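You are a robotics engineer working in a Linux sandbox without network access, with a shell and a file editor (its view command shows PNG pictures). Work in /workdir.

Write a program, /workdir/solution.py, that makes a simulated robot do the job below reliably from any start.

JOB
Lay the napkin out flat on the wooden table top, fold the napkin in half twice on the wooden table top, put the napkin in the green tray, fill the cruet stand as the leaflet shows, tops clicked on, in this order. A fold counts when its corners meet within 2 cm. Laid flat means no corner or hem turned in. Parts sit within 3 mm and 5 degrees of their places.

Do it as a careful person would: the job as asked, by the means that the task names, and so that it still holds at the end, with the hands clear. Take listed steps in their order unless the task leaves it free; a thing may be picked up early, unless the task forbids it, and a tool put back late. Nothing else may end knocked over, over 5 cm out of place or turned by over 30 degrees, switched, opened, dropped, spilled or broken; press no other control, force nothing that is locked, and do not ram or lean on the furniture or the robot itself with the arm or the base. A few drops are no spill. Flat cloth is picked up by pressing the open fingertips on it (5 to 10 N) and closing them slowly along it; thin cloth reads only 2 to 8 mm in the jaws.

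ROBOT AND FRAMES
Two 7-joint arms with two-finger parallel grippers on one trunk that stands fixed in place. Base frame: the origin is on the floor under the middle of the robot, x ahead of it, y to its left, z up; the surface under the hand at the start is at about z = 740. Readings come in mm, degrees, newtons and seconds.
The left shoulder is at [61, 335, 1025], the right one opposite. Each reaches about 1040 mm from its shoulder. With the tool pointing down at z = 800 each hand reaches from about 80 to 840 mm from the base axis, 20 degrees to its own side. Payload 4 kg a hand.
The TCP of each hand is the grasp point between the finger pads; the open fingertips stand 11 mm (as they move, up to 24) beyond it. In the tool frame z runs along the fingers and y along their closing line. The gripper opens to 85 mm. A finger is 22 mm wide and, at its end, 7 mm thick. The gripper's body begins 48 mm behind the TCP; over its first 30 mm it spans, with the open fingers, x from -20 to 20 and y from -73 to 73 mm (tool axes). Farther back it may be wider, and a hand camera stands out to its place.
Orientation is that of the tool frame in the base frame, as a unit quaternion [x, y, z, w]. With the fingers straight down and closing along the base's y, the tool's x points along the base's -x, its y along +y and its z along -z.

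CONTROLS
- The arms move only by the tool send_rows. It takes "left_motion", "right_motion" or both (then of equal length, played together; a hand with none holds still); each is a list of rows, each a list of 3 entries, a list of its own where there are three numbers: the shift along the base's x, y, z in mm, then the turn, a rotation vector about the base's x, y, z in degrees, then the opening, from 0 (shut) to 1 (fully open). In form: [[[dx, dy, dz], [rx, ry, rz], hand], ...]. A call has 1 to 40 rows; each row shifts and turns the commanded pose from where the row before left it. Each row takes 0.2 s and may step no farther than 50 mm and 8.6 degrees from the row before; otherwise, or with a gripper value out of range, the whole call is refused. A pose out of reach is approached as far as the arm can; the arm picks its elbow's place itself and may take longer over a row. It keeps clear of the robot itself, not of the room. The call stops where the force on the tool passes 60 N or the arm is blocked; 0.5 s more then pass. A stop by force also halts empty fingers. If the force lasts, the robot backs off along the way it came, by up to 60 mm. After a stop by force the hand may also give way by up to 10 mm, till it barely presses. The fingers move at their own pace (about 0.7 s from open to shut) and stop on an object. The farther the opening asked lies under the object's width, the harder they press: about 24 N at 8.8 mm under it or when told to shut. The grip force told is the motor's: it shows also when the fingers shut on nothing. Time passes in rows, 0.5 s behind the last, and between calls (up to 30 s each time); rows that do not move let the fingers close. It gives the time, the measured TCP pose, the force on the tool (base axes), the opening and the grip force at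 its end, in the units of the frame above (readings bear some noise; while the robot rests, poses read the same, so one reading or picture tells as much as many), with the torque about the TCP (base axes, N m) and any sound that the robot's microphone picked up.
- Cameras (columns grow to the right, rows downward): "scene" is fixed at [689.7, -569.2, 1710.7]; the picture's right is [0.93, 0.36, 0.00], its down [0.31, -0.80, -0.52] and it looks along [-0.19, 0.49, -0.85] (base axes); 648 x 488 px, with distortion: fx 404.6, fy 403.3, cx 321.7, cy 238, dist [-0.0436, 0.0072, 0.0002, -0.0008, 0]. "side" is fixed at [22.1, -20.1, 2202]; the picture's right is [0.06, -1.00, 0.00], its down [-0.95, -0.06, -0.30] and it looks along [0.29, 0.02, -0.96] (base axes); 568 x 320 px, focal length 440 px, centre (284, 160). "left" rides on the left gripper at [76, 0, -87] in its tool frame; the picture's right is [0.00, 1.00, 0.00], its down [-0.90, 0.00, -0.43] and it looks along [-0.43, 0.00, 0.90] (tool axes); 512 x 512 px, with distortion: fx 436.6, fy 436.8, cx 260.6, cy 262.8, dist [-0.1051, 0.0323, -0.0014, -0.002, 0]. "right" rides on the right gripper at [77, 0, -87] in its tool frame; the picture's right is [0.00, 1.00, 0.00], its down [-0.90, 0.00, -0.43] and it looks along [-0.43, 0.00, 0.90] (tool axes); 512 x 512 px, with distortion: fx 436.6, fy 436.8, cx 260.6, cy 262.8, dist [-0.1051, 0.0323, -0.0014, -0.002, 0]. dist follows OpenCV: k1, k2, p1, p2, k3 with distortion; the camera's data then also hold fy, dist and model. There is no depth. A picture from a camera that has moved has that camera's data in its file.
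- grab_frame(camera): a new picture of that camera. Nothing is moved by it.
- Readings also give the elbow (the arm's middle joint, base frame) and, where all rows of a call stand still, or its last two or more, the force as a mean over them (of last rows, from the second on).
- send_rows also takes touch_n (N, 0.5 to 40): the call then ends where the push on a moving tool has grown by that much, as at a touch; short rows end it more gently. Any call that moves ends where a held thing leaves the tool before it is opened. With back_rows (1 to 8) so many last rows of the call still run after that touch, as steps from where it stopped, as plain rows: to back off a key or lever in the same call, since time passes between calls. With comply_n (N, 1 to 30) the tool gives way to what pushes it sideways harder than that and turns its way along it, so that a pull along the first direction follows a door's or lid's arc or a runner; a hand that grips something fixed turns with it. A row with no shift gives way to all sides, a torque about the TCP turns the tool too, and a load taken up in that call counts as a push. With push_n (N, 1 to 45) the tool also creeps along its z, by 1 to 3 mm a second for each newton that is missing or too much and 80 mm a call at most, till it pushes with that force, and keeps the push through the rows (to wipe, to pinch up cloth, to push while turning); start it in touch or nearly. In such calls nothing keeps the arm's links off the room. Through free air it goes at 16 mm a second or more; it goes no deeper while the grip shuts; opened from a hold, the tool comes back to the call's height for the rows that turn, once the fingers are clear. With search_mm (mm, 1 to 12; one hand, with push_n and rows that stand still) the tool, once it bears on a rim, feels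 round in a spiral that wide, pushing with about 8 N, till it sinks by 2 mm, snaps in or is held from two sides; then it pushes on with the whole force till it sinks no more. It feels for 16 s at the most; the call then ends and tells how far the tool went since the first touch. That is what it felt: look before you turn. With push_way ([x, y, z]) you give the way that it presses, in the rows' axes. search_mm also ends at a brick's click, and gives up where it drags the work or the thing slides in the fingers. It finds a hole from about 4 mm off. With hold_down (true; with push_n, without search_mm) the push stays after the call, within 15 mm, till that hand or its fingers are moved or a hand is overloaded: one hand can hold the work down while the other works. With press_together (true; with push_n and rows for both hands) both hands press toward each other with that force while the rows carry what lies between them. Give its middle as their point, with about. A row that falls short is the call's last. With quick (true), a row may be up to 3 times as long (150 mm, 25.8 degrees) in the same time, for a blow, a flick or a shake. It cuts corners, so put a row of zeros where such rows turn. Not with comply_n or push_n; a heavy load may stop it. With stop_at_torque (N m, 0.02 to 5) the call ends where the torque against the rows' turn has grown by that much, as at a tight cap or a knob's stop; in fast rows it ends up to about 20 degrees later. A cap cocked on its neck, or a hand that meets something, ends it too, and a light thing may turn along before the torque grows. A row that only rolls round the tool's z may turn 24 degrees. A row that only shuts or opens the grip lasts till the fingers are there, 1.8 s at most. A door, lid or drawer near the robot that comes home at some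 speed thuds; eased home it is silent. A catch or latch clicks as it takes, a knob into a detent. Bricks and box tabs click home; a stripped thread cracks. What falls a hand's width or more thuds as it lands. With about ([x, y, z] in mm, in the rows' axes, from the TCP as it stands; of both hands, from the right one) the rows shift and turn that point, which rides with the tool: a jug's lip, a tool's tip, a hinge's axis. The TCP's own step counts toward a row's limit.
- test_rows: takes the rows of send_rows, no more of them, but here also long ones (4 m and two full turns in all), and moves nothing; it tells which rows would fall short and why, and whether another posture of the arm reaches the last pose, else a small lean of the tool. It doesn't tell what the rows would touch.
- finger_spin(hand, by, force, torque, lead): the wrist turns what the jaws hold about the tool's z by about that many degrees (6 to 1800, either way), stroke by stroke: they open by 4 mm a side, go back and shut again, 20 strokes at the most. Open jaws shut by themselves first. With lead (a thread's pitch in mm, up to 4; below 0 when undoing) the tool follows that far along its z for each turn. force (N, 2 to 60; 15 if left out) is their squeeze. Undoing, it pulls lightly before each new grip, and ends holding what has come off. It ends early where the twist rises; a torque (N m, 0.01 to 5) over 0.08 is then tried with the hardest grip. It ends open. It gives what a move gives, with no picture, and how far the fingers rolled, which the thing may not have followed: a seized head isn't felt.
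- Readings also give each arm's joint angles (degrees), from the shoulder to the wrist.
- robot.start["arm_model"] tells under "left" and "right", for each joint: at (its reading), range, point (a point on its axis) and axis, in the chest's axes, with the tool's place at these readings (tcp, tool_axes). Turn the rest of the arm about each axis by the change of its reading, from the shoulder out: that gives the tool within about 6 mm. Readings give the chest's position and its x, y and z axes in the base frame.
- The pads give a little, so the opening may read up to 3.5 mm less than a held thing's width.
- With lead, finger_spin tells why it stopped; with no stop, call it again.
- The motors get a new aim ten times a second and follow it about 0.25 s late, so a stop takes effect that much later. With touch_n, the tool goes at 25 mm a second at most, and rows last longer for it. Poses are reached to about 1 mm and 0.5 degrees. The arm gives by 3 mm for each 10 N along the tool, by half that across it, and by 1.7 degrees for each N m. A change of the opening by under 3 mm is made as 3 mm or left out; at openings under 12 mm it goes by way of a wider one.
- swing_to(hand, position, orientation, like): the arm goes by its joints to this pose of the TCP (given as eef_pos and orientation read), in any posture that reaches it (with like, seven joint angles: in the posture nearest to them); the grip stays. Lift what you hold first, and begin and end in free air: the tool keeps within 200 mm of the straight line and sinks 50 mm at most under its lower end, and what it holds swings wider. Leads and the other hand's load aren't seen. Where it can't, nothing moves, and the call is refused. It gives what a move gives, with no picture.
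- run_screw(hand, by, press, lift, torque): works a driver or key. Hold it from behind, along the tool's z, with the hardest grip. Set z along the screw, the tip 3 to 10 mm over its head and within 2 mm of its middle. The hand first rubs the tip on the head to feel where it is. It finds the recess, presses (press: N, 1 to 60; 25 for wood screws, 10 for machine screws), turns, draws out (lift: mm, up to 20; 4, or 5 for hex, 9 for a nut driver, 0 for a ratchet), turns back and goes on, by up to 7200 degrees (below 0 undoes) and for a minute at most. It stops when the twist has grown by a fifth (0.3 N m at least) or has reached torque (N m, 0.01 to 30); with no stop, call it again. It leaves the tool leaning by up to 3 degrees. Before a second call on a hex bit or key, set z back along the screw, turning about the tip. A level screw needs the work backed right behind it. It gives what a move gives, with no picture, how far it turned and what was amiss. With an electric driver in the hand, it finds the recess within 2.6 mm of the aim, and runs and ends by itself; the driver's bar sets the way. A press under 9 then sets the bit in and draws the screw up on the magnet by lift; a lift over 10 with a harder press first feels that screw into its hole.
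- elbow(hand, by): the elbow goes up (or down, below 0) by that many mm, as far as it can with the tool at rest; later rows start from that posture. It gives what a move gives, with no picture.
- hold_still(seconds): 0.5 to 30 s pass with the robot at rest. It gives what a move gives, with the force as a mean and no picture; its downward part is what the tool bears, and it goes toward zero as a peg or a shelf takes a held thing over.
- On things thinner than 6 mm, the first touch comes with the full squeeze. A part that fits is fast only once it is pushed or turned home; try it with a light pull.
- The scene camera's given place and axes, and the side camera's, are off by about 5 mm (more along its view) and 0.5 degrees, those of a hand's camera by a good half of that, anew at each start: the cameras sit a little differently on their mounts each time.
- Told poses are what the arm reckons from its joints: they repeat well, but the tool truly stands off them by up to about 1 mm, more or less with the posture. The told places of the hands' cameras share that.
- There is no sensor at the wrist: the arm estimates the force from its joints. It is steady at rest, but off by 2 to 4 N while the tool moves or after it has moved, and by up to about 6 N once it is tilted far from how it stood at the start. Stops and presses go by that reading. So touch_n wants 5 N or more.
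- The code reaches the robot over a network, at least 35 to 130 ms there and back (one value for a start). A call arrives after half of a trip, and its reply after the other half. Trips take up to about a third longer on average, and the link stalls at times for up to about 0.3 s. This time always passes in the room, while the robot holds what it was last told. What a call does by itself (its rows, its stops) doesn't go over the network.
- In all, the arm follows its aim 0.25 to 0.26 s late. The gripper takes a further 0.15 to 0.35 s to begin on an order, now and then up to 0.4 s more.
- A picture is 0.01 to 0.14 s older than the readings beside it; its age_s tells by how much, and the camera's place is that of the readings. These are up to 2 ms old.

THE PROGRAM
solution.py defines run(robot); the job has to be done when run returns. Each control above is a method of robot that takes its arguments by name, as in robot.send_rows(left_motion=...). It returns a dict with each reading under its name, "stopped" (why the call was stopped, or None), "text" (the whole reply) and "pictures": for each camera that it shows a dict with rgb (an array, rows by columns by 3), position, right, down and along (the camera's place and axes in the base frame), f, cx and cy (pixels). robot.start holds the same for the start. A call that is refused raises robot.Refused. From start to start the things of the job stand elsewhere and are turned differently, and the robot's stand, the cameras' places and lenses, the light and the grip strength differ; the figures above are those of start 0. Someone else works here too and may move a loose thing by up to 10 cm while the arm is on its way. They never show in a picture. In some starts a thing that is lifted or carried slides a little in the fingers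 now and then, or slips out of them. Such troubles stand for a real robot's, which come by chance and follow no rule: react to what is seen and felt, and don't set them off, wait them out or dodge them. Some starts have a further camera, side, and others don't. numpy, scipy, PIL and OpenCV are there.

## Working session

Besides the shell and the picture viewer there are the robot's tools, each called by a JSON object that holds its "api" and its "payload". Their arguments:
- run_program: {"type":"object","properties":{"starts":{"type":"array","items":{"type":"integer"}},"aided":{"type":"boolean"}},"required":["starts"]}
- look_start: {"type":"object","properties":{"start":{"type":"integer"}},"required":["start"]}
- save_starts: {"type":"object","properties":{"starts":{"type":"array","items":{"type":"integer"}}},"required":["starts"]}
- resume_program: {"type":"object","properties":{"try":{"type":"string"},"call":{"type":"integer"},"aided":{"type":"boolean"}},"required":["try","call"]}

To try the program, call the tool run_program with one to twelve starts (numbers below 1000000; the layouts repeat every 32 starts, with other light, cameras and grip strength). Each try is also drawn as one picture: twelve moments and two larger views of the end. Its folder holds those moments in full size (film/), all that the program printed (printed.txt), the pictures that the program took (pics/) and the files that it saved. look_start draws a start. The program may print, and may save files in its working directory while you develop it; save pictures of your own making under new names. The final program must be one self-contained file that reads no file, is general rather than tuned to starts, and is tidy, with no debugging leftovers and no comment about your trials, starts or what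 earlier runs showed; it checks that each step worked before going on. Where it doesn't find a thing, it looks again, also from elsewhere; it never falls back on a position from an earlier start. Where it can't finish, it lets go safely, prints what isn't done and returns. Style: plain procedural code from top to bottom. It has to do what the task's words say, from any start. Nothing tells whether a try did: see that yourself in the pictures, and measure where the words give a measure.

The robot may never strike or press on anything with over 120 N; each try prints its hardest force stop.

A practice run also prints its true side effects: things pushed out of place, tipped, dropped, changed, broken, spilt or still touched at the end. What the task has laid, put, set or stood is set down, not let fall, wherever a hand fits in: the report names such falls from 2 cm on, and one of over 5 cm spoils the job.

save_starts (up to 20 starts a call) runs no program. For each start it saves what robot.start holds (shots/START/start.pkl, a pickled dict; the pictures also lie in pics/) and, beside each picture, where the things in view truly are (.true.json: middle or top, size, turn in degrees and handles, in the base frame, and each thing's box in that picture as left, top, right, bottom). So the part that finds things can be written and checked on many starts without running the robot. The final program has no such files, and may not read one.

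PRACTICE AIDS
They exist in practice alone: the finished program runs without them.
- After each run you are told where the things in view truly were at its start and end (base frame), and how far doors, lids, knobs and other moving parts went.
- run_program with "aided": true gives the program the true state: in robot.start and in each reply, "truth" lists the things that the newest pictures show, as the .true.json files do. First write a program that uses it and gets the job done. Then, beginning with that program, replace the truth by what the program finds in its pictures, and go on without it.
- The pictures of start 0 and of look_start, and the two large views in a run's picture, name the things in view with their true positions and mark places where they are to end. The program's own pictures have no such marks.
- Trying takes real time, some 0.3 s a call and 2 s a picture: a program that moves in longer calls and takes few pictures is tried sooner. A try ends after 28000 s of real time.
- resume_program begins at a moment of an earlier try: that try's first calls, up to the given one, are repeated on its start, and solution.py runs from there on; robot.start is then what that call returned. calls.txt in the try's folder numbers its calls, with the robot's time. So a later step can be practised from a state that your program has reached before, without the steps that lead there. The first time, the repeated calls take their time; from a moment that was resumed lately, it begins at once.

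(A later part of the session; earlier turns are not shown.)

View /workdir/view/a.png

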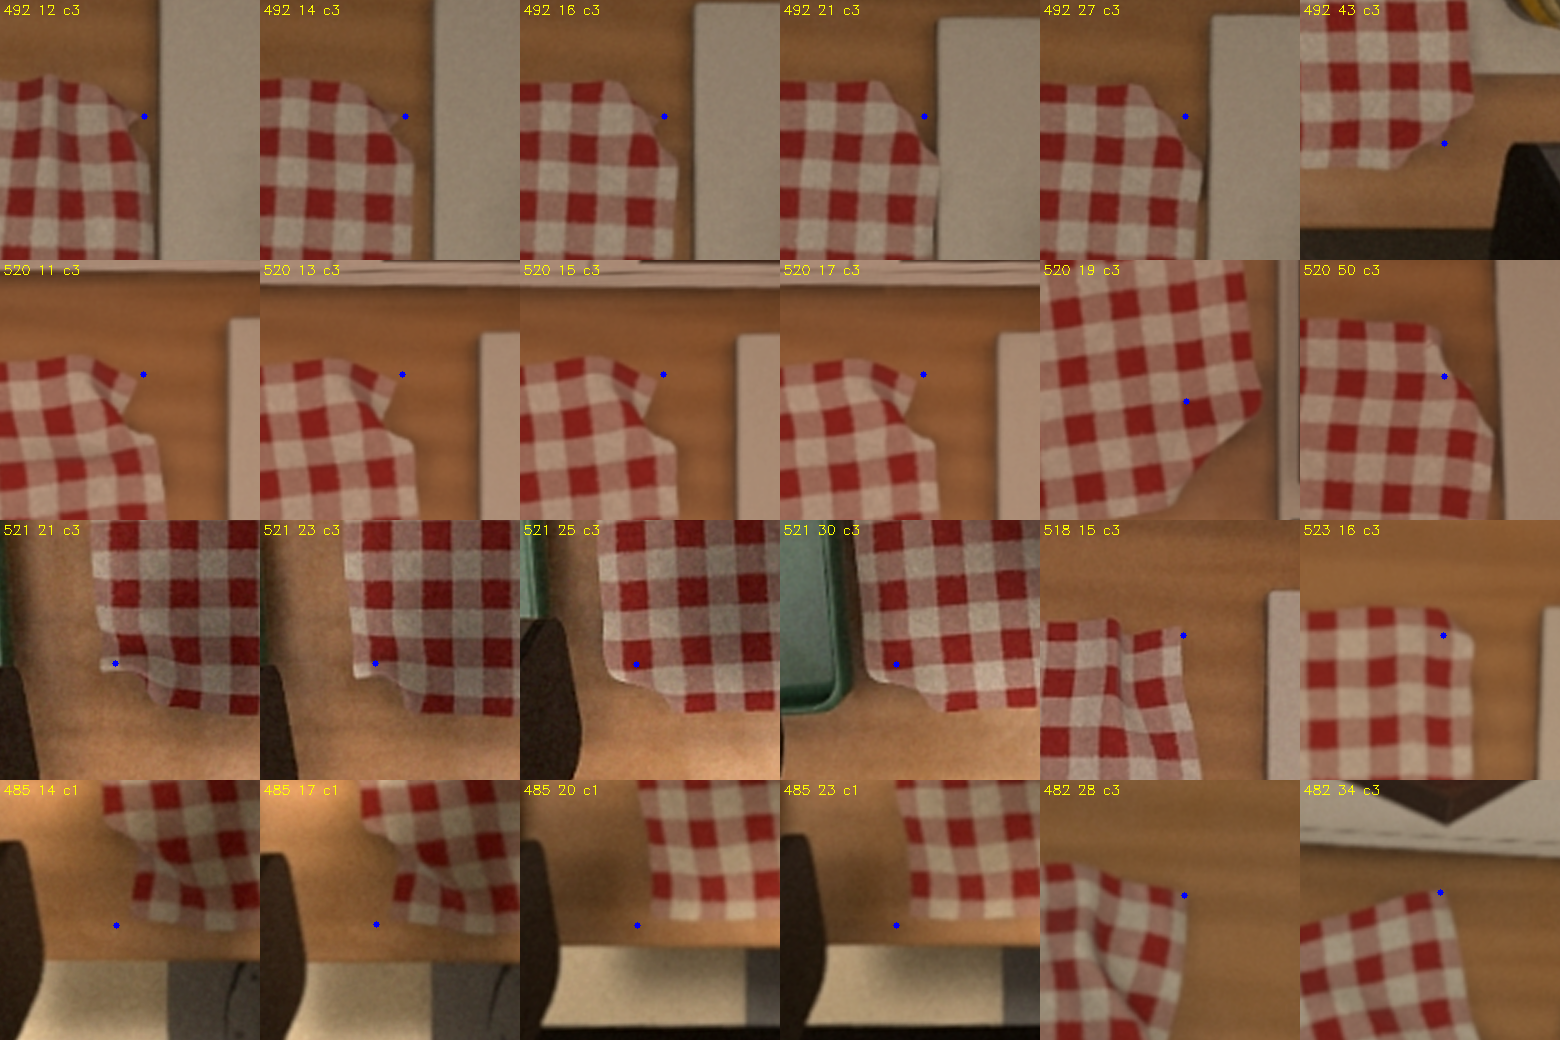

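```bash
cd /workdir; wc -l dev/p[0-9]*.py; cat dev/p7_napkin.py
```

```text
   260 dev/p0_core.py
   134 dev/p1_look.py
   154 dev/p2_room.py
   231 dev/p3_find.py
   207 dev/p4_survey.py
   390 dev/p5_parts.py
   161 dev/p6_cloth.py
   612 dev/p7_napkin.py
    35 dev/p8_job.py
    11 dev/p9_run.py
  2195 total


# ---------------------------------------------------------------- handling the napkin

SIDE = {"left": 1, "right": -1}
FINGERS = 24.0
# Where the fingers pinch a corner: along the hem between the hands, and in from it.
CORNER_PINCH = [37.0, 15.0]
PINCH_WIDTH = 44
# How the shut fingertips run to open a corner that is turned under: out from its hinge, and up from the table.
ROLL_BACK = [(13, 2.4), (-1, 2.4), (-8, 11), (-17, 18), (-31, 17), (-39, 11)]
WIPE_OUT = [(-63, 32), (-83, 32), (-88, 3.4), (13, 3.4)]
# The corners of a fold have to be seen closer together than this.
CORNERS_MEET = 19.0
# How the flap's hinge runs to the hem when the strip's end is stood up, and the least that the jaws read on two layers.
FLAP_ANGLE, TWO_LAYERS = 60.0, 1.4
# The heading, from the tray's own, along which the napkin is drawn in: near the tray's diagonal, but clear of the leaflet.
TRAY_APPROACH = 122.0
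# How far in from the closed corner the inner finger stands, and how wide the jaws are, to take the folded napkin.
CLOSED_CORNER_PINCH = (50, 60)
MOST_PASSES, MOST_FOLDS = 20, 8


def near_edge():
    return state["board"]["foot"][0] + TABLE_MIDDLE[0] - TABLE_SIZE[0] / 2


def far_edge(y):
    """How far from the robot the spread napkin can lie before it meets the leaflet."""
    x, far_hem = 900.0, np.array([(0, y + side * NAPKIN / 2, TABLE) for side in (1, -1)])
    while local(state["leaflet"], far_hem + [x, 0, 0])[:, 0].max() > 0:
        x -= 4
    return x


def work_middle():
    """The middle of the free strip between the board, the tray, the leaflet and the table's near edge."""
    board, tray = state["board"]["foot"], state["tray"]
    tray_side = tray["foot"][1] - TRAY[0] / np.sqrt(2) * np.cos(np.radians(abs(wrap(tray["yaw"], 90)) - 45))
    y = (board[1] + BOARD[1] / 2 + tray_side) / 2
    return np.array([min(max(470.0, near_edge() + NAPKIN / 2 + 55), far_edge(y) - NAPKIN / 2 - 40), y])


def see_napkin(place, z=TABLE + 1):
    """The whole napkin as the left camera sees it from above; it is searched for if it is not at the place."""
    if distance(position("right"), REST["right"]) > 5:
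        rest("right")
    elsewhere = [work_middle() + offset for offset in ((0, 0), (0, 300), (0, -200))]
    for _ in range(7):
        picture = view_from("left", place - [45, 0], 520, 0.0)
        shape = napkin_shape([picture], place, z)
        if shape is None:
            place = elsewhere[0]
            elsewhere = elsewhere[1:] + [place]
            continue
        shape["picture"] = picture
        middle = (shape["outline"].min(0) + shape["outline"].max(0)) / 2
        around = np.c_[shape["outline"], 0 * shape["outline"][:, 0] + z][:, None] + np.mgrid[-9:10:18, -9:10:18, :1].reshape(3, -1).T
        if distance(middle, place) < 25 or distance(middle, place) < 90 and sample(picture["clear"], project(picture, around)).min() > 0.5:
            return shape
        place = middle
    raise Unfinished("the napkin was not found")


def tip_pose(hand, tip, yaw, pitch=0.0, roll=0.0, fingers=FINGERS):
    """The pose with the fingertips' lowest edge at a point, leaning as much more as the arm's reach asks."""
    way = outward = direction(bearing(hand, tip))
    if abs(direction(yaw) @ outward) > 0.6 and tip[2] < TABLE + 40:
        way = direction(yaw)
    elif tip[0] < 420 and tip[2] > TABLE + 120 and distance(tip, SHOULDER[hand]) < 520:
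        way = direction(0)
    for more in sorted(range(-48, 49, 2), key=abs) + [0]:
        axes = tool_axes(yaw, direction(yaw) * pitch + direction(yaw + 90) * roll + way * more)
        point = tip - axes[:, 2] * fingers + UP * 11 * abs(axes[2, 0])
        if wrist_in_range(hand, point, axes):
            break
    return point, axes


def fingertips(hand):
    return position(hand) + orientation(hand)[:, 2] * FINGERS


def pair_at(middle, z, angle, span, turns, fingers=FINGERS):
    """Poses of both hands, `span` apart on a line that runs toward the left one; turns are (yaw off the line, pitch, roll)."""
    return {hand: tip_pose(hand, at_height(middle + direction(angle) * SIDE[hand] * span / 2, z),
                           angle + turns[hand][0], *turns[hand][1:], fingers=fingers) for hand in turns}


def gap_between(poses, width):
    balls = hand_balls(width)
    left, right = (poses[hand][0] + balls[:, :3] @ poses[hand][1].T for hand in HANDS)
    return float((np.linalg.norm(left[:, None] - right, axis=2) - balls[:, 3] - balls[:, 3:]).min())


def strain(hand, pose, width):
    """How awkward a pose is for an arm: its lean, its wrist's turn and how near it comes to things."""
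    yaw, lean = yaw_and_lean(pose[1])
    swing = abs(wrap(yaw - bearing(hand, pose[0])))
    return (np.linalg.norm(lean) / 12 + max(swing - 130, 0) ** 2 / 150 + max(5 - hand_room([pose], width), 0)
            + 50 * (not wrist_in_range(hand, *pose)))


def plan_pair(stages, span, yaws, width, roll=0.0):
    """The least awkward turns for both hands through stages (middle, z, angle), the first of them on the cloth, and their cost."""
    options = {hand: [] for hand in HANDS}
    for hand in HANDS:
        for yaw in yaws[hand]:
            for pitch in range(-24, 25, 6):
                turns = (yaw, pitch, roll * np.sin(np.radians(yaw + 90)))
                poses = [pair_at(*stage, span, {hand: turns})[hand] for stage in stages]
                askew = abs(poses[0][1][2, 1]) * 57 - abs(roll)
                cost = np.mean([strain(hand, pose, width * (pose is poses[0])) for pose in poses]) + abs(askew)
                options[hand].append((cost, turns, poses))
    plans = [(left[0] + right[0] + max(38 - min(gap_between(dict(zip(HANDS, poses)), width) for poses in zip(left[2], right[2])), 0) / 4,
              {"left": left[1], "right": right[1]}) for left in options["left"] for right in options["right"]]
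    return min(plans, key=lambda plan: plan[0])


def come_over(poses, width, height):
    """Brings the hands to a height over poses, round each other and the things. False if the arms cannot get there."""
    over = {hand: (point + UP * height, axes) for hand, (point, axes) in poses.items()}
    ways = []
    for hand in poses:
        state["grip"][hand] = width
        raise_elbow(hand)
    for level, aside in ((0, 0), (910, 0), (910, 70), (910, 150), (980, 150), (980, 240)):
        stops = [{hand: eased(hand, at_height(point + [0, SIDE[hand] * aside, 0], max(point[2], level)), axes)
                  for hand, (point, axes) in ends.items()}
                 for ends in ({hand: (position(hand), orientation(hand)) for hand in poses}, over)]
        paths = route(stops + [over], 42)
        room = min(hand_room(path, width) for path in paths.values())
        if len(poses) == 2:
            room = min(room, *(gap_between(dict(zip(paths, both)), width) - 30 for both in zip(*paths.values())))
        ways.append((-min(room, 12) // 3, len(ways), paths))
    for _, _, paths in sorted(ways):
        if in_reach({hand: paths[hand] + [poses[hand]] for hand in poses}):
            return not follow(paths)
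    return False


def holding(hands=HANDS):
    return all(opening(hand) > 0.7 for hand in hands)


def clear_off(hands=HANDS):
    """Opens the fingers a little and lifts them off the cloth."""
    set_grip(hands, [12, 24])
    follow(path_to({hand: eased(hand, position(hand) + UP * 90, orientation(hand)) for hand in hands}, 25))


def slide_fingers(ways, widths, force):
    """Takes pressed fingers through openings while each hand moves its way by half of the change, so one finger stays put."""
    start = state["grip"][next(iter(ways))]
    steps = np.abs(np.diff([start, *widths])) / 2
    state["grip"].update({hand: float(widths[-1]) for hand in ways})
    send({f"{hand}_motion": [[[*(way * step).tolist(), 0.0], [0.0, 0.0, 0.0], float(width) / FULL_OPENING]
                             for step, width in zip(steps, widths)] for hand, way in ways.items()}, push_n=force)


def pinch_up(poses, width, way=np.zeros(2), force=8):
    """Presses the open fingertips on the cloth under them and closes them along it."""
    hands = list(poses)
    follow(path_to({hand: (point - axes[:, 2] * 6, axes) for hand, (point, axes) in poses.items()}, 8), touch_n=12)
    set_grip(hands, [width] * (force - 1), push_n=force)
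    slide_fingers({hand: way for hand in hands}, np.linspace(width, 0, 6)[1:], force - 1)
    shift(hands, UP * 12, 10)


def pinch(poses, width, way=np.zeros(2)):
    """Pinches the cloth at the poses, wider where it slides out. True if each hand then holds it; if not, all have let go."""
    if not come_over(poses, width, 50):
        return False
    pinch_up(poses, width, way)
    missed = {hand: pose for hand, pose in poses.items() if not holding([hand])}
    if missed:
        set_grip(missed, [width + 10])
        pinch_up(missed, width + 10, way)
    held = holding(poses)
    if not held:
        clear_off(list(poses))
    return held


def lay_down(start, end, floor, hang, angle, span, turns):
    """Lowers hanging cloth along a curve that brushes its hem back on the table and keeps it drawn out behind the hands."""
    shares = np.linspace(0, 1, int(distance(start, end) / 13))
    heights = floor + 6 + hang * (1 - shares ** 1.6) + 24 * np.maximum(1 - shares / 0.2, 0) ** 2
    stops = [pair_at(start + (end - start) * share, z, angle, span, turns) for share, z in zip(shares, heights)]
    follow(route(stops[:1], 20))
    if follow(route(stops[1:])):
        follow(route(stops[-1:], 15), touch_n=15)


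def laying_line(way):
    """Where the hands begin and end as they lay the napkin down away from the robot (1) or toward it (-1)."""
    x, y = work_middle()
    end = x + NAPKIN / 2 - CORNER_PINCH[1] if way > 0 else max(near_edge() + 34, 245)
    start = max(end - 390, 235) if way > 0 else min(end + 390, far_edge(y) - 8)
    return np.array([start, y]), np.array([end, y])


def hold_at(shape, point, along, inward, worth, red=None):
    """A place to pinch along a hem. It is worth less on a fold or where the cloth stands up: layers that are pinched together cling."""
    patch = point + np.mgrid[-30:31:4, -13:-2:5].reshape(2, -1).T @ np.array([along, inward])
    worth -= 1.6 * max(0.85 - hem_match(shape["picture"], point - inward * CORNER_PINCH[1], along, inward), 0)
    return {"point": point, "along": along, "inward": inward, "red": red, "worth": worth - np.clip(0.04 * (bulge(shape, patch) - 4), 0, 0.3)}


def possible_holds(shape):
    """Corners and stretches of the outline, each as held for the hem that leaves it anticlockwise and for the one that leaves clockwise."""
    holds, line = [], shape["outline"]
    for corner in true_corners(shape):
        hems = [corner["hems"], corner["hems"][::-1]]
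        least = min(hem_match(shape["picture"], corner["point"] + 24 * along, along, inward) for along, inward in hems)
        if corner["score"] > 0.27:
            worth = 0.75 + min(corner["score"], 0.6) / 2 - max(0.75 - least, 0)
            holds.append([hold_at(shape, corner["point"] + CORNER_PINCH @ axes, *axes, worth, red)
                          for axes, red in zip(hems, (corner["red"], corner["red"][::-1]))])
    for behind, point, ahead in zip(*(np.roll(line, step, axis=0)[::16] for step in (28, 0, -28))):
        along, middle = unit(ahead - behind), (ahead + behind) / 2
        inward = direction(heading(along) + 90)
        holds.append([hold_at(shape, (middle + point) / 2 + inward * CORNER_PINCH[1], sense * along, inward, 0.6 - distance(point, middle) / 40)
                      for sense in (1, -1)])
    return holds


def fetch_napkin(shape):
    """Lifts the napkin with one hand off whatever it lies on and lays it lengthwise in the free strip."""
    ways = []
    for hold, _ in possible_holds(shape):
        on_tray = np.abs(local(state["tray"], at_height(hold["point"], 0))[:2]).max() < TRAY[0] / 2
        tip, worth = at_height(hold["point"], floor_at(hold["point"]) + 5 * on_tray), hold["worth"] + 0.08 * state["random"].normal()
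        for hand in HANDS:
            for way in (1, -1):
                yaw = heading(-way * hold["inward"])
                ways.append((strain(hand, tip_pose(hand, tip, yaw), PINCH_WIDTH) + (hand == "right") - 15 * worth, hand, tip, yaw, way))
    _, hand, tip, yaw, way = min(ways, key=lambda entry: entry[0])
    if hand == "right":
        rest("left")
    if pinch({hand: tip_pose(hand, tip, yaw)}, PINCH_WIDTH):
        turns, (start, end) = {hand: (0.0, 0.0, 0.0)}, laying_line(way)
        lifted = tip[:2] + (shape["cells"].mean(0) - tip[:2]) * 0.6
        follow(route([{hand: tip_pose(hand, at_height(lifted, TABLE + 370), yaw)}, pair_at(start, TABLE + 370, 0, 0, turns)], 35))
        lay_down(start, end, TABLE + 10, 335, 0, 0, turns)
        clear_off([hand])


def share_a_hem(first, second):
    """Whether two holds are corners whose stripes tell that one hem runs between them."""
    return bool(first["red"] and second["red"]) and first["red"][0] == second["red"][0] and first["red"][1] != second["red"][1]


def ways_to_hold(shape):
    """Pairs of places to lift the napkin by, with their worth: best are two of its corners that share a hem."""
    holds, ways = possible_holds(shape), []
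    for first, _ in holds:
        for _, second in holds:
            between = second["point"] - first["point"]
            if 135 < np.linalg.norm(between) < NAPKIN - 40:
                facing = (first["along"] - second["along"]) @ unit(between) / 2
                worth = first["worth"] + second["worth"] + (0.3 + open_share(shape) ** 2) * facing + np.linalg.norm(between) / 600
                ways.append((worth + 0.35 * share_a_hem(first, second), first, second))
    return ways


def plan_spreading(left, right):
    """How the hands pinch at two places and which way they then draw the napkin out, and the cost of it."""
    between = left["point"] - right["point"]
    plan = {"middle": (left["point"] + right["point"]) / 2, "angle": heading(between), "span": np.linalg.norm(between), "off": {},
            "holds": {"left": left, "right": right}}
    yaws, bulk = {}, 0.0
    for hand, hold in zip(HANDS, (left, right)):
        swing = wrap(heading(hold["along"]) + SIDE[hand] * 90 - bearing(hand, hold["point"]))
        plan["off"][hand] = np.clip(swing, -135, 135) - swing
        yaws[hand] = [bearing(hand, hold["point"]) + np.clip(swing, -135, 135) - plan["angle"]]
        bulk += hold["inward"] @ direction(heading(hold["along"]) + SIDE[hand] * 90)
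    plan["way"] = 1 if bulk < -0.5 else -1
    plan["z"] = max(floor_at(left["point"]), floor_at(right["point"]))
    cost, plan["turns"] = plan_pair([(plan["middle"], plan["z"], plan["angle"])], plan["span"], yaws, PINCH_WIDTH)
    crossed = max(abs(wrap(plan["angle"] - 90)) - 95, 0)
< truncated lines 294-342 >
    plans = []
    for flip in (0, 180):
        turned = [(middle, z, angle + flip) for middle, z, angle in stages]
        crossed = max(abs(wrap(turned[0][2] - 90)) - 95, 0)
        if crossed < 45:
            cost, turns = plan_pair(turned, span, dict.fromkeys(HANDS, yaws), width, roll * (1 - flip / 90))
            plans.append((cost + crossed / 8, turned, turns))
    return min(plans, key=lambda plan: plan[0])


def smooth(shape, share, width):
    """Draws ridges out with the fingertips of both hands, on each line at a share of the sides where the napkin lies too narrow."""
    corners, line, pulls = as_rectangle(shape)[0], shape["outline"], 0
    for turns, place in ((0, share), (0, 1 - share), (1, share), (1, 1 - share)):
        first, second, third, fourth = np.roll(corners, turns, axis=0)
        start, end = first + (second - first) * place, fourth + (third - fourth) * place
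        middle, way = (start + end) / 2, unit(end - start)
        frame = np.array([way, [-way[1], way[0]]])
        along, aside = ((line - middle) @ frame.T).T
        ends = [np.mean([along[np.argmin(np.abs(aside - finger) + 999 * (along * sense < 0))] for finger in (-width / 2, width / 2)])
                for sense in (1, -1)]
        span, middle = ends[0] - ends[1], middle + way * sum(ends) / 2
        under = [middle + (np.mgrid[-3:4:3, -4:5:4].reshape(2, -1).T + [sense * (span / 2 - 7), finger]) @ frame
                 for sense in (1, -1) for finger in (-width / 2 - 3, width / 2 + 3)]
        if span > NAPKIN - 7 or max(bulge(shape, patch, 50) for patch in under) > 8:
            continue
        inset = width / 15
        _, ((_, _, angle),), hands = both_ways([(middle, TABLE, heading(way))], span - 2 * inset, (0, 180), width)
        over, on = (pair_at(middle, TABLE + up, angle, span - 2 * (inset + more), hands, fingertip_reach(width)) for up, more in ((20, 7), (4, 0)))
        if come_over(over, width, 25):
            follow(route([over, on], 10))
            set_grip(HANDS, [width] * 4, push_n=6)
            step = at_height(direction(angle), 0) * (NAPKIN + 4 - span) / 10
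            follow({hand: [(position(hand) + SIDE[hand] * step * count, orientation(hand)) for count in range(1, 6)] for hand in HANDS}, push_n=5)
            shift(HANDS, UP * 45, 25)
            pulls += 1
    return pulls


def smooth_middle(shape):
    return smooth(shape, 0.3, FULL_OPENING)


def smooth_hems(shape):
    return smooth(shape, 0.055, 14.0)


def turn_out(shape):
    """Opens the corners that are turned under: the shut fingers roll each one back till its tip springs free, then wipe it outward."""
    corners, tries = as_rectangle(shape)[0], 0
    for corner in corners:
        hinge = shape["outline"][np.argmin(np.linalg.norm(shape["outline"] - corner, axis=1))]
        outward = unit(unit(corner - hinge) + unit(corner - corners.mean(0)))
        if distance(hinge, corner) < 10.5 or bulge(shape, hinge - outward * 8 + np.mgrid[-4:5:2, -4:5:2].reshape(2, -1).T, 50) < 4:
            continue
        ways = []
        for hand in HANDS:
            for yaw in heading(outward) + np.array([90, -90]):
                poses = [tip_pose(hand, at_height(hinge + outward * out, TABLE + up), yaw) for out, up in ROLL_BACK + WIPE_OUT]
                poses = [{hand: (point + UP * 7 * abs(axes[2, 1]), axes)} for point, axes in poses]
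                ways.append((np.mean([strain(hand, pose[hand], 0) for pose in poses]) + (hand == "right") / 4, hand, poses))
        _, hand, poses = min(ways, key=lambda way: way[0])
        rest(HANDS[hand == "left"])
        if come_over(poses[0], 0, 35):
            follow(route(poses[:1], 10), touch_n=10)
            follow(route(poses[1:len(ROLL_BACK)], 3.5))
            follow(route(poses[len(ROLL_BACK):], 7))
            withdraw(hand, 50)
            tries += 1
    return tries


def on_free_wood(shape):
    line = np.c_[shape["outline"], np.zeros(len(shape["outline"])) + TABLE]
    return board_distance(line[:, :2]).min() > -5 and room_at(line).min() > -5


def lay_flat():
    """Works on the napkin until it lies flat on the wood. Each time that it has been spread, its small faults are tried in turn."""
    passes, misses, remedies = 0, 0, []
    while passes < MOST_PASSES:
        shape = see_napkin(work_middle())
        add_relief(shape, view_aslant("left", shape["picture"]))
        _, sides, stray = as_rectangle(shape)
        if sides.min() > NAPKIN - 50 and stray < 35:
            flat = open_share(shape) > 0.955 and nothing_turned_in(shape) and on_free_wood(shape)
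            while remedies and (flat and remedies[0] is turn_out or not remedies[0](shape)):
                remedies.pop(0)
            if remedies:
                remedies.pop(0)
                continue
            if flat:
                return shape
        passes, remedies = passes + 1, [smooth_middle, turn_out, smooth_hems, turn_out, smooth_middle, smooth_hems]
        plan = misses < 3 and not in_tray(shape) and choose_holds(shape, 0.04 * min(passes - 1, 4) + 0.12 * misses)
        if plan:
            misses = 0 if spread(plan) else misses + 1
        else:
            fetch_napkin(shape)
            misses = 0
    raise Unfinished("the napkin could not be laid flat")


def leaning(hand, tip, yaw, lean):
    """The pose with the fingertips at a point and as much of a lean as the arm's reach allows."""
    for share in np.linspace(1, 0, 13):
        axes = tool_axes(yaw, lean * share)
        if wrist_in_range(hand, tip - axes[:, 2] * FINGERS, axes):
            return tip - axes[:, 2] * FINGERS, axes
    return tip_pose(hand, tip, yaw)


def fold_first(shape):
    """Lifts the flat napkin by its midline and lays it down toward the left, so that the halves lie on each other.

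    The left hand keeps hold of the crease's far end. Returns the strip's corners and that hand's pitch on the cloth, or None.
    """
    middle, corners = work_middle(), as_rectangle(shape)[0]
    far, near = (hem_middle(shape["picture"], *corners[pair]) for pair in ([1, 2], [3, 0]))
    centre, span, angle = (far + near) / 2, distance(far, near) - 32, heading(far - near)
    start, end = middle - [0, 145], middle + [0, 120]
    stages = [(centre, TABLE, angle), (start, TABLE + 165, 0), (end, TABLE, 0)]
    _, turns = plan_pair(stages, span, {"left": (0,), "right": (0, 180)}, 38)
    if not pinch(pair_at(*stages[0], span, turns), 38):
        return None
    pitch = yaw_and_lean(orientation("left"))[1] @ direction(angle)
    follow(route([pair_at(centre - [0, 30], TABLE + 170, angle, span, turns)], 20))
    lay_down(start, end, TABLE, 135, 0, span * 1.02, turns)
    set_grip(["right"], [12, 24])
    for hand in HANDS:
        raise_elbow(hand, 8)
    follow(route([{"right": (position("right") + [0, -aside, 35], orientation("right"))} for aside in (0, 70)], 30))
    move("right", *tip_pose("right", at_height(middle - [60, 130], TABLE + 200), 0), speed=30)
    strip = napkin_shape([view_from("right", middle - [70, 40], 470, 0.0)], middle + [0, 60])
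    if strip and holding(["left"]):
        strip["outline"] = strip["outline"][np.linalg.norm(strip["outline"] - fingertips("left")[:2], axis=1) > 80]
        corners, sides, _ = as_rectangle(strip)
        if np.abs(sides - [NAPKIN, NAPKIN / 2] * 2).max() < 20:
            return corners, pitch
    clear_off(["left"])
    return None


def take_loose_corners(angle, pitch):
    """The left hand stands the strip's far end up as a flap. The right hand runs along its hem and takes both loose corners by their faces."""
    hinge, outward, held = direction(angle + 180 - FLAP_ANGLE), direction(angle + 90 - FLAP_ANGLE), fingertips("left")[:2]
    yaw, height = angle - FLAP_ANGLE, 97.0
    foot = held - outward * height
    stops = [{"left": leaning("left", at_height(foot + outward * height * direction(90 * share)[0], TABLE + 6 + height * direction(90 * share)[1]),
                              angle - FLAP_ANGLE * share, -hinge * (FLAP_ANGLE + pitch) * share)} for share in (1 / 3, 2 / 3, 1)]
    flap = stops[-1]["left"][1] @ turn([0, -pitch, 0])

    def on_flap(out, along):
        return {"right": leaning("right", at_height(foot, TABLE + 6 + height) + flap @ [out, -8, along], yaw, hinge * 25)}

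    point, axes = on_flap(-10, 122)["right"]
    state["grip"]["right"] = 60
    if travel("right", *eased("right", point - axes[:, 2] * 70 + UP * 40, axes)):
        return False
    follow(route(stops, 15))
    for deeper in (0, 5):
        follow(route([on_flap(40, 75), on_flap(-14 - deeper, 75)], 15))
        set_grip(["right"], [40, 25, 13, 13])
        follow(route([on_flap(-22 - deeper, 126)], 8))
        set_grip(["right"], [0, 0])
        if opening("right") > TWO_LAYERS:
            return True
        set_grip(["right"], [60])
    return False


def fold_second(corners, pitch):
    """Carries the strip's far end over to its near end, along a line that neither drags the lower half nor rolls the crease."""
    angle = heading(corners[1] - corners[0])
    along, across = direction(angle), direction(angle + 90)
    if take_loose_corners(angle, pitch):
        span = np.linalg.norm(fingertips("left") - fingertips("right")) - 2
        stops = []
        for far, z, yaw, outward, back in ((160, 134, -90, 58, 0), (101, 76, -130, 50, 18), (36, 17, -165, 38, 35), (20, 11, -170, 35, 35)):
            right = at_height(corners[0] + along * far + across * 11, TABLE + z)
            stops.append({"left": leaning("left", right + at_height(across * span - along * 11, 0), angle + yaw, -across * outward),
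                          "right": leaning("right", right, angle - 90, along * back + across * outward / 6)})
        follow(route(stops, 16))
    set_grip(HANDS, [8, 14])
    follow(path_to({hand: (position(hand) - orientation(hand)[:, 2] * 35, orientation(hand)) for hand in HANDS}, 10))
    clear_off()
    for hand in HANDS:
        rest(hand)
    return see_napkin(corners[0] + (along + across) * NAPKIN / 4)


def locate_tray():
    """Fixes the tray's place from above; it is looked for from farther off if it is not where it was."""
    for away, reach in ((490, 30), (600, 150), (660, 150)):
        near = state["tray"]["foot"][:2]
        tray = find_patch([view_from("left", near, away, 0.0)], "tray", TRAY, TABLE + TRAY[2] - 2, near, reach, range(-45, 45, 5))
        if tray["score"] > 0.45:
            state["tray"] = tray
            return
    raise Unfinished("the tray was not found")


def slide_pressed(place, goal, yaw, width):
    """Slides cloth along the table under the left hand's pressing fingertips, which turn from a yaw to none."""
    start, end = (tip_pose("left", at_height(xy, TABLE + 5), angle, fingers=fingertip_reach(width)) for xy, angle in ((place, yaw), (goal, 0)))
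    if come_over({"left": start}, width, 45):
        move("left", *start, speed=10, touch_n=14)
        set_grip(["left"], [width] * 6, push_n=7)
        move("left", at_height(end[0], position("left")[2]), end[1], speed=12, push_n=6)
        shift(["left"], UP * 60, 25)


def slide_to_tray(shape):
    """Slides the folded napkin until its closed corner points into the tray."""
    corners, ahead = as_rectangle(shape)[0], wrap(state["tray"]["yaw"], 90) + TRAY_APPROACH
    goal, angle = state["tray"]["foot"][:2] - direction(ahead) * 275, ahead - heading(corners[2] - corners[0])
    while room_at(at_height(goal + direction(ahead - 90) * NAPKIN / 2.8, TABLE), ["tray"]) < 15:
        goal[0] -= 5
    slide_pressed(corners.mean(0), goal, -angle, FULL_OPENING)
    return see_napkin(goal)


def put_in_tray(shape):
    """Takes the closed corner with one finger on the napkin and one beyond it, and draws it in straight and low over the rim."""
    corners, middle, square = as_rectangle(shape)[0], state["tray"]["foot"][:2], wrap(state["tray"]["yaw"], 90)
    closed = min(corners, key=lambda corner: distance(corner, middle))
    ahead, (inset, width) = heading(closed - corners.mean(0)), CLOSED_CORNER_PINCH
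    start, end = closed - direction(ahead) * inset, middle + direction(square + 131) * (108 - inset * 0.72)
    pose = tip_pose("left", at_height(start + direction(ahead) * width / 2, TABLE + 2), ahead - 90, 0, -3, fingertip_reach(width))
    if not pinch({"left": pose}, width, -direction(ahead)):
        return see_napkin(corners.mean(0))
    follow(route([{"left": leaning("left", at_height(start + (end - start) * share, TABLE + z), ahead + (square + 131 - ahead) * share - 90,
                                   -direction(ahead) * back)}
                  for share, z, back in ((0.06, 45, 12), (0.2, 58, 20), (0.45, 58, 20), (0.7, 55, 20), (1, 14, 20))], 14))
    set_grip(["left"], [13, 25, 37, 37])
    withdraw("left", 80)
    return see_napkin(middle, TABLE + 9)


def in_tray(shape):
    line = np.c_[shape["outline"], np.zeros(len(shape["outline"]))]
    return np.abs(local(state["tray"], line)[:, :2]).max() < TRAY[0] / 2 - 2


def uncover_stand():
    """Draws the napkin off the stand, if it lies on it, by a flat place far from it."""
    for _ in range(4):
        shape = see_napkin(work_middle() - [0, 60])
        cells = np.c_[shape["cells"], np.zeros(len(shape["cells"]))]
        if "stand" in state and (np.abs(local(state["stand"], cells)[:, :2]).max(1) < STAND[0] / 2).sum() < 120:
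            return
        add_relief(shape, view_aslant("left", shape["picture"]))
        stand = state.get("stand", state["board"])["foot"][:2]
        hold = max((hold for pair in possible_holds(shape) for hold in pair),
                   key=lambda hold: hold["worth"] + distance(hold["point"], stand) / 300 + min(room_at(at_height(hold["point"], TABLE)), 45) / 30)
        goals = hold["point"] + np.outer(np.arange(10, 120, 10), unit(hold["point"] - stand))
        free = np.cumprod([hand_room([tip_pose("left", at_height(goal, TABLE), 0)], 14, ["stand"]) > 12 for goal in goals])
        slide_pressed(hold["point"], goals[max(free.sum() - 1, 0)], 0, 14)
        if "stand" not in state:
            rest("left")
            survey()
    rest("left")
    survey(["stand"])


def do_napkin():
    """A fold whose corners do not meet is shaken out and made anew."""
    for _ in range(MOST_FOLDS):
        shape = lay_flat()
        corners = as_rectangle(shape)[0]
        top_colours = corner_near(shape["picture"], corners[2], heading(corners[3] - corners[2]), 9)["red"]
        strip = fold_first(shape)
        if not strip or corner_gap(shape := fold_second(*strip), top_colours, 0) > CORNERS_MEET:
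            continue
        locate_tray()
        shape = slide_to_tray(see_napkin(shape["cells"].mean(0)))
        for _ in range(3):
            if distance(shape["cells"].mean(0), state["tray"]["foot"]) > TRAY[0]:
                shape = put_in_tray(shape)
        if in_tray(shape) and corner_gap(shape, top_colours, 1) < CORNERS_MEET:
            return
    raise Unfinished("the napkin could not be folded neatly and put in the tray")
```

```bash
cd /workdir; cat dev/p6_cloth.py; cat dev/p8_job.py dev/p9_run.py
```

```text
# ---------------------------------------------------------------- seeing the napkin

# The napkin's side, its stripes and the narrower stripe along each hem.
NAPKIN, STRIPE, HEM_STRIPE = 312.0, 14.65, 9.5


def napkin_shape(pictures, middle, z=TABLE + 1):
    """The napkin as seen from straight above: its outline, anticlockwise, and its cells of one mm. None if not in view."""
    red, places = plan_view(pictures, "red", middle, 360, z, 1)
    free = on_table(places)
    red = (free & (red > 0.5)).astype(np.uint8)
    checks = cv2.morphologyEx(red, cv2.MORPH_CLOSE, disc(31))
    cloth, pale = (plan_view(pictures, name, middle, 360, z, 1)[0] for name in ("cloth", "paleness"))
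    cloth = (cloth > 0.5) & (pale > 0.7 * np.median(np.r_[pale[red > 0], 0]))
    rim = cv2.dilate(red, disc(31)) & cloth & (board_distance(places[..., :2]) > 1)
    rim[rim > 0] = room_at(places[rim > 0], ["tray"]) > 3
    count, labels, sizes, _ = cv2.connectedComponentsWithStats(cv2.morphologyEx(checks | rim, cv2.MORPH_OPEN, disc(5)))
    if count < 2 or sizes[1:, cv2.CC_STAT_AREA].max() < 5000:
        return None
    mask = ndimage.binary_fill_holes(labels == 1 + np.argmax(sizes[1:, cv2.CC_STAT_AREA]))
    border = max(cv2.findContours(mask.astype(np.uint8), cv2.RETR_EXTERNAL, cv2.CHAIN_APPROX_NONE)[0], key=len)[:, 0]
    line = ndimage.gaussian_filter1d(places[border[:, 1], border[:, 0], :2], 1.5, axis=0, mode="wrap")
    if cv2.contourArea(line.astype(np.float32), oriented=True) < 0:
        line = line[::-1]
    return {"outline": line, "cells": places[mask][:, :2], "z": z}


def add_relief(shape, second):
    """Notes how high the napkin stands everywhere: at that level its checks agree between its picture and a second one."""
    levels, likeness = np.arange(-8.0, 56.0), []
    for z in levels:
        views = [plan_view([picture], "light", shape["cells"].mean(0), 250, TABLE + z, 2)[0] for picture in (shape["picture"], second)]
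        one, other = (view - blurred(view, 2.4) for view in views)
        likeness.append(blurred(one * other, 2.4) / np.sqrt((blurred(one ** 2, 2.4) + 2e-4) * (blurred(other ** 2, 2.4) + 2e-4)))
    shape["relief"] = np.where(np.max(likeness, 0) > 0.55, levels[np.argmax(likeness, 0)], 20).astype(np.float32)
    shape["origin"] = shape["cells"].mean(0) - 250
    shape["relief"] -= min(bulge(shape, shape["cells"][::5], 5), 5)


def bulge(shape, points, percent=85):
    """How high the napkin stands at the highest of some points. A single layer lies flat; a fold stands up as a roll."""
    return float(np.percentile(sample(shape["relief"], (points - shape["origin"])[:, ::-1] / 2), percent))


def check_likeness(redness, stripes):
    """How like each row of samples is to each of the check patterns; these are told as stripe numbers along both threads."""
    patterns = np.array([0.0, 0.4, 1.0])[(np.floor(stripes) % 2).sum(-1).astype(int)]
    redness, patterns = (layer - layer.mean(1, keepdims=True) for layer in (redness, patterns))
    return redness @ patterns.T / np.outer(np.linalg.norm(redness, axis=1) + 0.1, np.linalg.norm(patterns, axis=1))


def hem_match(picture, point, along, inward):
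    """How well the napkin's edge has the stripes of a hem about a point. Along a fold they run askew or begin elsewhere."""
    patch = np.mgrid[-18:19:3, 2:23:2.5].reshape(2, -1).T
    places = point + (patch + np.array([[0, -2], [0, 0], [0, 2]])[:, None]) @ np.array([along, inward])
    redness = sample(softened(picture, "redness", 0.5), project(picture, np.insert(places, 2, TABLE + 1, axis=-1)))
    return check_likeness(redness, (patch - [0, HEM_STRIPE]) / STRIPE + np.mgrid[0:2:0.2, 0:2].reshape(2, -1).T[:, None]).max()


def about_corners(picture, name, sigma, values, points, z):
    """A cue at points that are told along the two hems of corners (x, y, heading of the first hem)."""
    places = np.insert(values[:, None, :2], 2, z, axis=-1) + points @ turn(np.outer(values[:, 2], -UP))[:, :2]
    return sample(softened(picture, name, sigma / 2), project(picture, places))


def checks_match(picture, values, sigma, z):
    """How well the checks inside corners match, for each colouring of the stripes at their two hems."""
    patch = np.mgrid[2:39:3, 2:39:3].reshape(2, -1).T
    stripes = (patch - HEM_STRIPE) / STRIPE + 1 + np.array([(0, 0), (0, 1), (1, 0), (1, 1)])[:, None]
    return check_likeness(about_corners(picture, "redness", sigma, values, patch, z), stripes)


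def corner_match(picture, values, sigma):
    """How well corners match that have cloth inside their hems and none outside."""
    steps = np.arange(2.0, 39.0, 3.0)
    hems = [np.vstack([np.c_[steps, 0 * steps + side], np.c_[0 * steps + side, steps]]) for side in (2.0, -2.0)]
    inside, outside = (about_corners(picture, "cloth", sigma, values, points, TABLE + 2) for points in hems)
    return checks_match(picture, values, sigma, TABLE + 2) * np.maximum((inside - outside).mean(1, keepdims=True), 0)


def corner_near(picture, point, yaw, reach):
    """The best match for a corner of the napkin near a point: its place, its two hems, their colours and its score."""
    guesses = grid_about(point, reach, 3, yaw + np.arange(-20, 21, 5))
    values, score = best_fit(lambda values, sigma: corner_match(picture, values, sigma).max(1), guesses, [1.5, 1.5, 3])
    second_is_red, first_is_red = divmod(int(corner_match(picture, values[None], 1.0).argmax()), 2)
    return {"point": values[:2], "hems": direction(values[2] + np.array([0, 90])).T, "red": (first_is_red, second_is_red), "score": score}


def true_corners(shape):
    """The corners of the outline, each with how well it has the stripes of the napkin's own corners."""
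    line = shape["outline"]
    ahead, behind = (np.roll(line, step, axis=0) - line for step in (-22, 22))
    angle = (heading(behind.T) - heading(ahead.T)) % 360
    sharpest = np.nonzero((angle == ndimage.minimum_filter1d(angle, 31, mode="wrap")) & (angle < 135))[0]
    return [corner_near(shape["picture"], line[index], heading(ahead[index]) + angle[index] / 2 - 45, 6) for index in sharpest]


def as_rectangle(shape):
    """Straight lines through the outline's four sides: their corners, anticlockwise from the near right, their lengths and its worst stray."""
    line = shape["outline"]
    corners = cv2.boxPoints(cv2.minAreaRect(line.astype(np.float32))).astype(float)
    corners = corners[np.argsort(heading((corners - corners.mean(0)).T))]
    for _ in range(3):
        sides = []
        for first, second in zip(corners, np.roll(corners, -1, axis=0)):
            along = unit(second - first)
            share, off = (line - first) @ along / distance(first, second), (line - first) @ [-along[1], along[0]]
            near = line[(share > 0.08) & (share < 0.92) & (np.abs(off) < 40)]
            vx, vy, x, y = cv2.fitLine(np.vstack([near, first, second]).astype(np.float32), cv2.DIST_HUBER, 2, 0.01, 0.01)[:, 0]
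            sides.append([vy, -vx, vy * x - vx * y])
        corners = np.array([np.linalg.lstsq(pair[:, :2], pair[:, 2], rcond=None)[0]
                            for pair in np.stack([np.roll(sides, 1, axis=0), sides], 1)])
    stray = max(abs(cv2.pointPolygonTest(corners.astype(np.float32), point.tolist(), True)) for point in line[::3])
    gaps = np.linalg.norm(line[:, None] - corners, axis=2).min(0)
    return corners, np.linalg.norm(np.roll(corners, -1, axis=0) - corners, axis=1), max(stray, gaps.max() - 3)


def open_share(shape):
    return len(shape["cells"]) / NAPKIN ** 2


def nothing_turned_in(shape):
    """Whether the spread napkin shows its own corners and hems. Opposite hems differ in colour; one turned in shows the wrong one."""
    rough = as_rectangle(shape)[0]
    corners = [corner_near(shape["picture"], point, heading(after - point), 9) for point, after in zip(rough, np.roll(rough, -1, axis=0))]
    points, reds = (np.array([corner[key] for corner in corners]) for key in ("point", "red"))
    colours_fit = all(reds[:, 0] == np.roll(reds[:, 1], -1)) and all(reds[:, 0] != np.roll(reds[:, 0], 2))
    dent = max(cv2.pointPolygonTest(points.astype(np.float32), point.tolist(), True) for point in shape["outline"][::3])
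    shortest = np.linalg.norm(points - np.roll(points, 1, axis=0), axis=1).min()
    return colours_fit and min(corner["score"] for corner in corners) > 0.22 and dent < 11 and shortest > NAPKIN - 16


def hem_middle(picture, first, second):
    """The napkin's own middle on the side from one corner to the next: the nearest place where its stripes change."""
    along, middle = unit(second - first), (first + second) / 2
    offsets, depths = np.arange(-2 * STRIPE, 2 * STRIPE, 0.5), np.arange(3, 3 + 2 * STRIPE)
    places = at_height(middle, TABLE + 1) + offsets[:, None, None] * at_height(along, 0) + depths[:, None] * np.cross(UP, at_height(along, 0))
    profile = sample(softened(picture, "redness", 0.5), project(picture, places)).mean(1)
    reddest = np.angle((profile - profile.mean()) @ np.exp(1j * np.pi * offsets / STRIPE)) * STRIPE / np.pi
    return middle + along * wrap(reddest + STRIPE / 2, STRIPE)


def corner_gap(shape, red, loose):
    """How far apart the corners of the twice folded napkin lie. The top one is found by its checks, the others by where they jut out."""
    corners, sides, stray = as_rectangle(shape)
    corner, yaw = corners[loose], heading(corners[loose - 2] - corners[loose]) - 45
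    hems = direction(yaw + np.array([0, 90])).T
    middle, line = corner + np.array([9, 9]) @ hems, (shape["outline"] - corner) @ hems.T
    if stray > 18 or np.abs(sides - NAPKIN / 2 - 4).max() > 20:
        return np.inf

    def score(values, sigma):
        too_far = np.abs((values[:, :2] - middle) @ hems.T).max(1) > STRIPE
        return checks_match(shape["picture"], values, sigma, shape["z"] + 5)[:, red[0] + 2 * red[1]] - too_far

    top, match = best_fit(score, grid_about(middle, 18, 3, yaw + np.arange(-15, 16, 5)), [1.5, 1.5, 3])
    along, across = hems @ (top[:2] - corner) - line[np.linalg.norm(line, axis=1) < 45].min(0)
    too_long, too_wide = np.ptp(line[line[:, 1] < 45, 0]) - NAPKIN / 2, np.ptp(line[line[:, 0] < 45, 1]) - NAPKIN / 2
    return float(np.hypot(max(along, too_long), max(across, too_wide))) if match > 0.75 else np.inf


# ---------------------------------------------------------------- the job

def clear_work_area():
    """Moves the bottles and the stand out of the strip where the napkin is to be spread."""
    if "stand" not in state:
        uncover_stand()
        rest("left")
    for name in KINDS:
        persist(park_part, name)
    uncover_stand()
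    rest("left")
    persist(park_stand)


def let_go_safely():
    """Sets down whatever the hands still hold and lifts them."""
    for hand in HANDS:
        if state["grip"][hand] == 0:
            shift([hand], UP * (TABLE + 15 - position(hand)[2]), 8, touch_n=7)
            set_grip([hand], [min(opening(hand) + 24, FULL_OPENING)])
            withdraw(hand, 70)
    state.pop("held", None)


def attempt(what, step, *arguments):
    """Takes a step of the job; where it fails, lets go and tells what is not done."""
    try:
        step(*arguments)
    except (Unfinished, state["robot"].Refused) as reason:
        print(f"Not done: {what} ({reason})")
        let_go_safely()
        return False
    return True


def run(robot):
    state.update(robot=robot, reply=robot.start, grip=dict.fromkeys(HANDS, FULL_OPENING), cameras={}, placed=[], clicks=0,
                 random=np.random.default_rng(0))
    if attempt("any of the job", first_look):
        attempt("clearing a place for the napkin", clear_work_area)
        attempt("the napkin", do_napkin)
        attempt("the cruet stand", fill_stand)
        for hand in HANDS:
            rest(hand)
```

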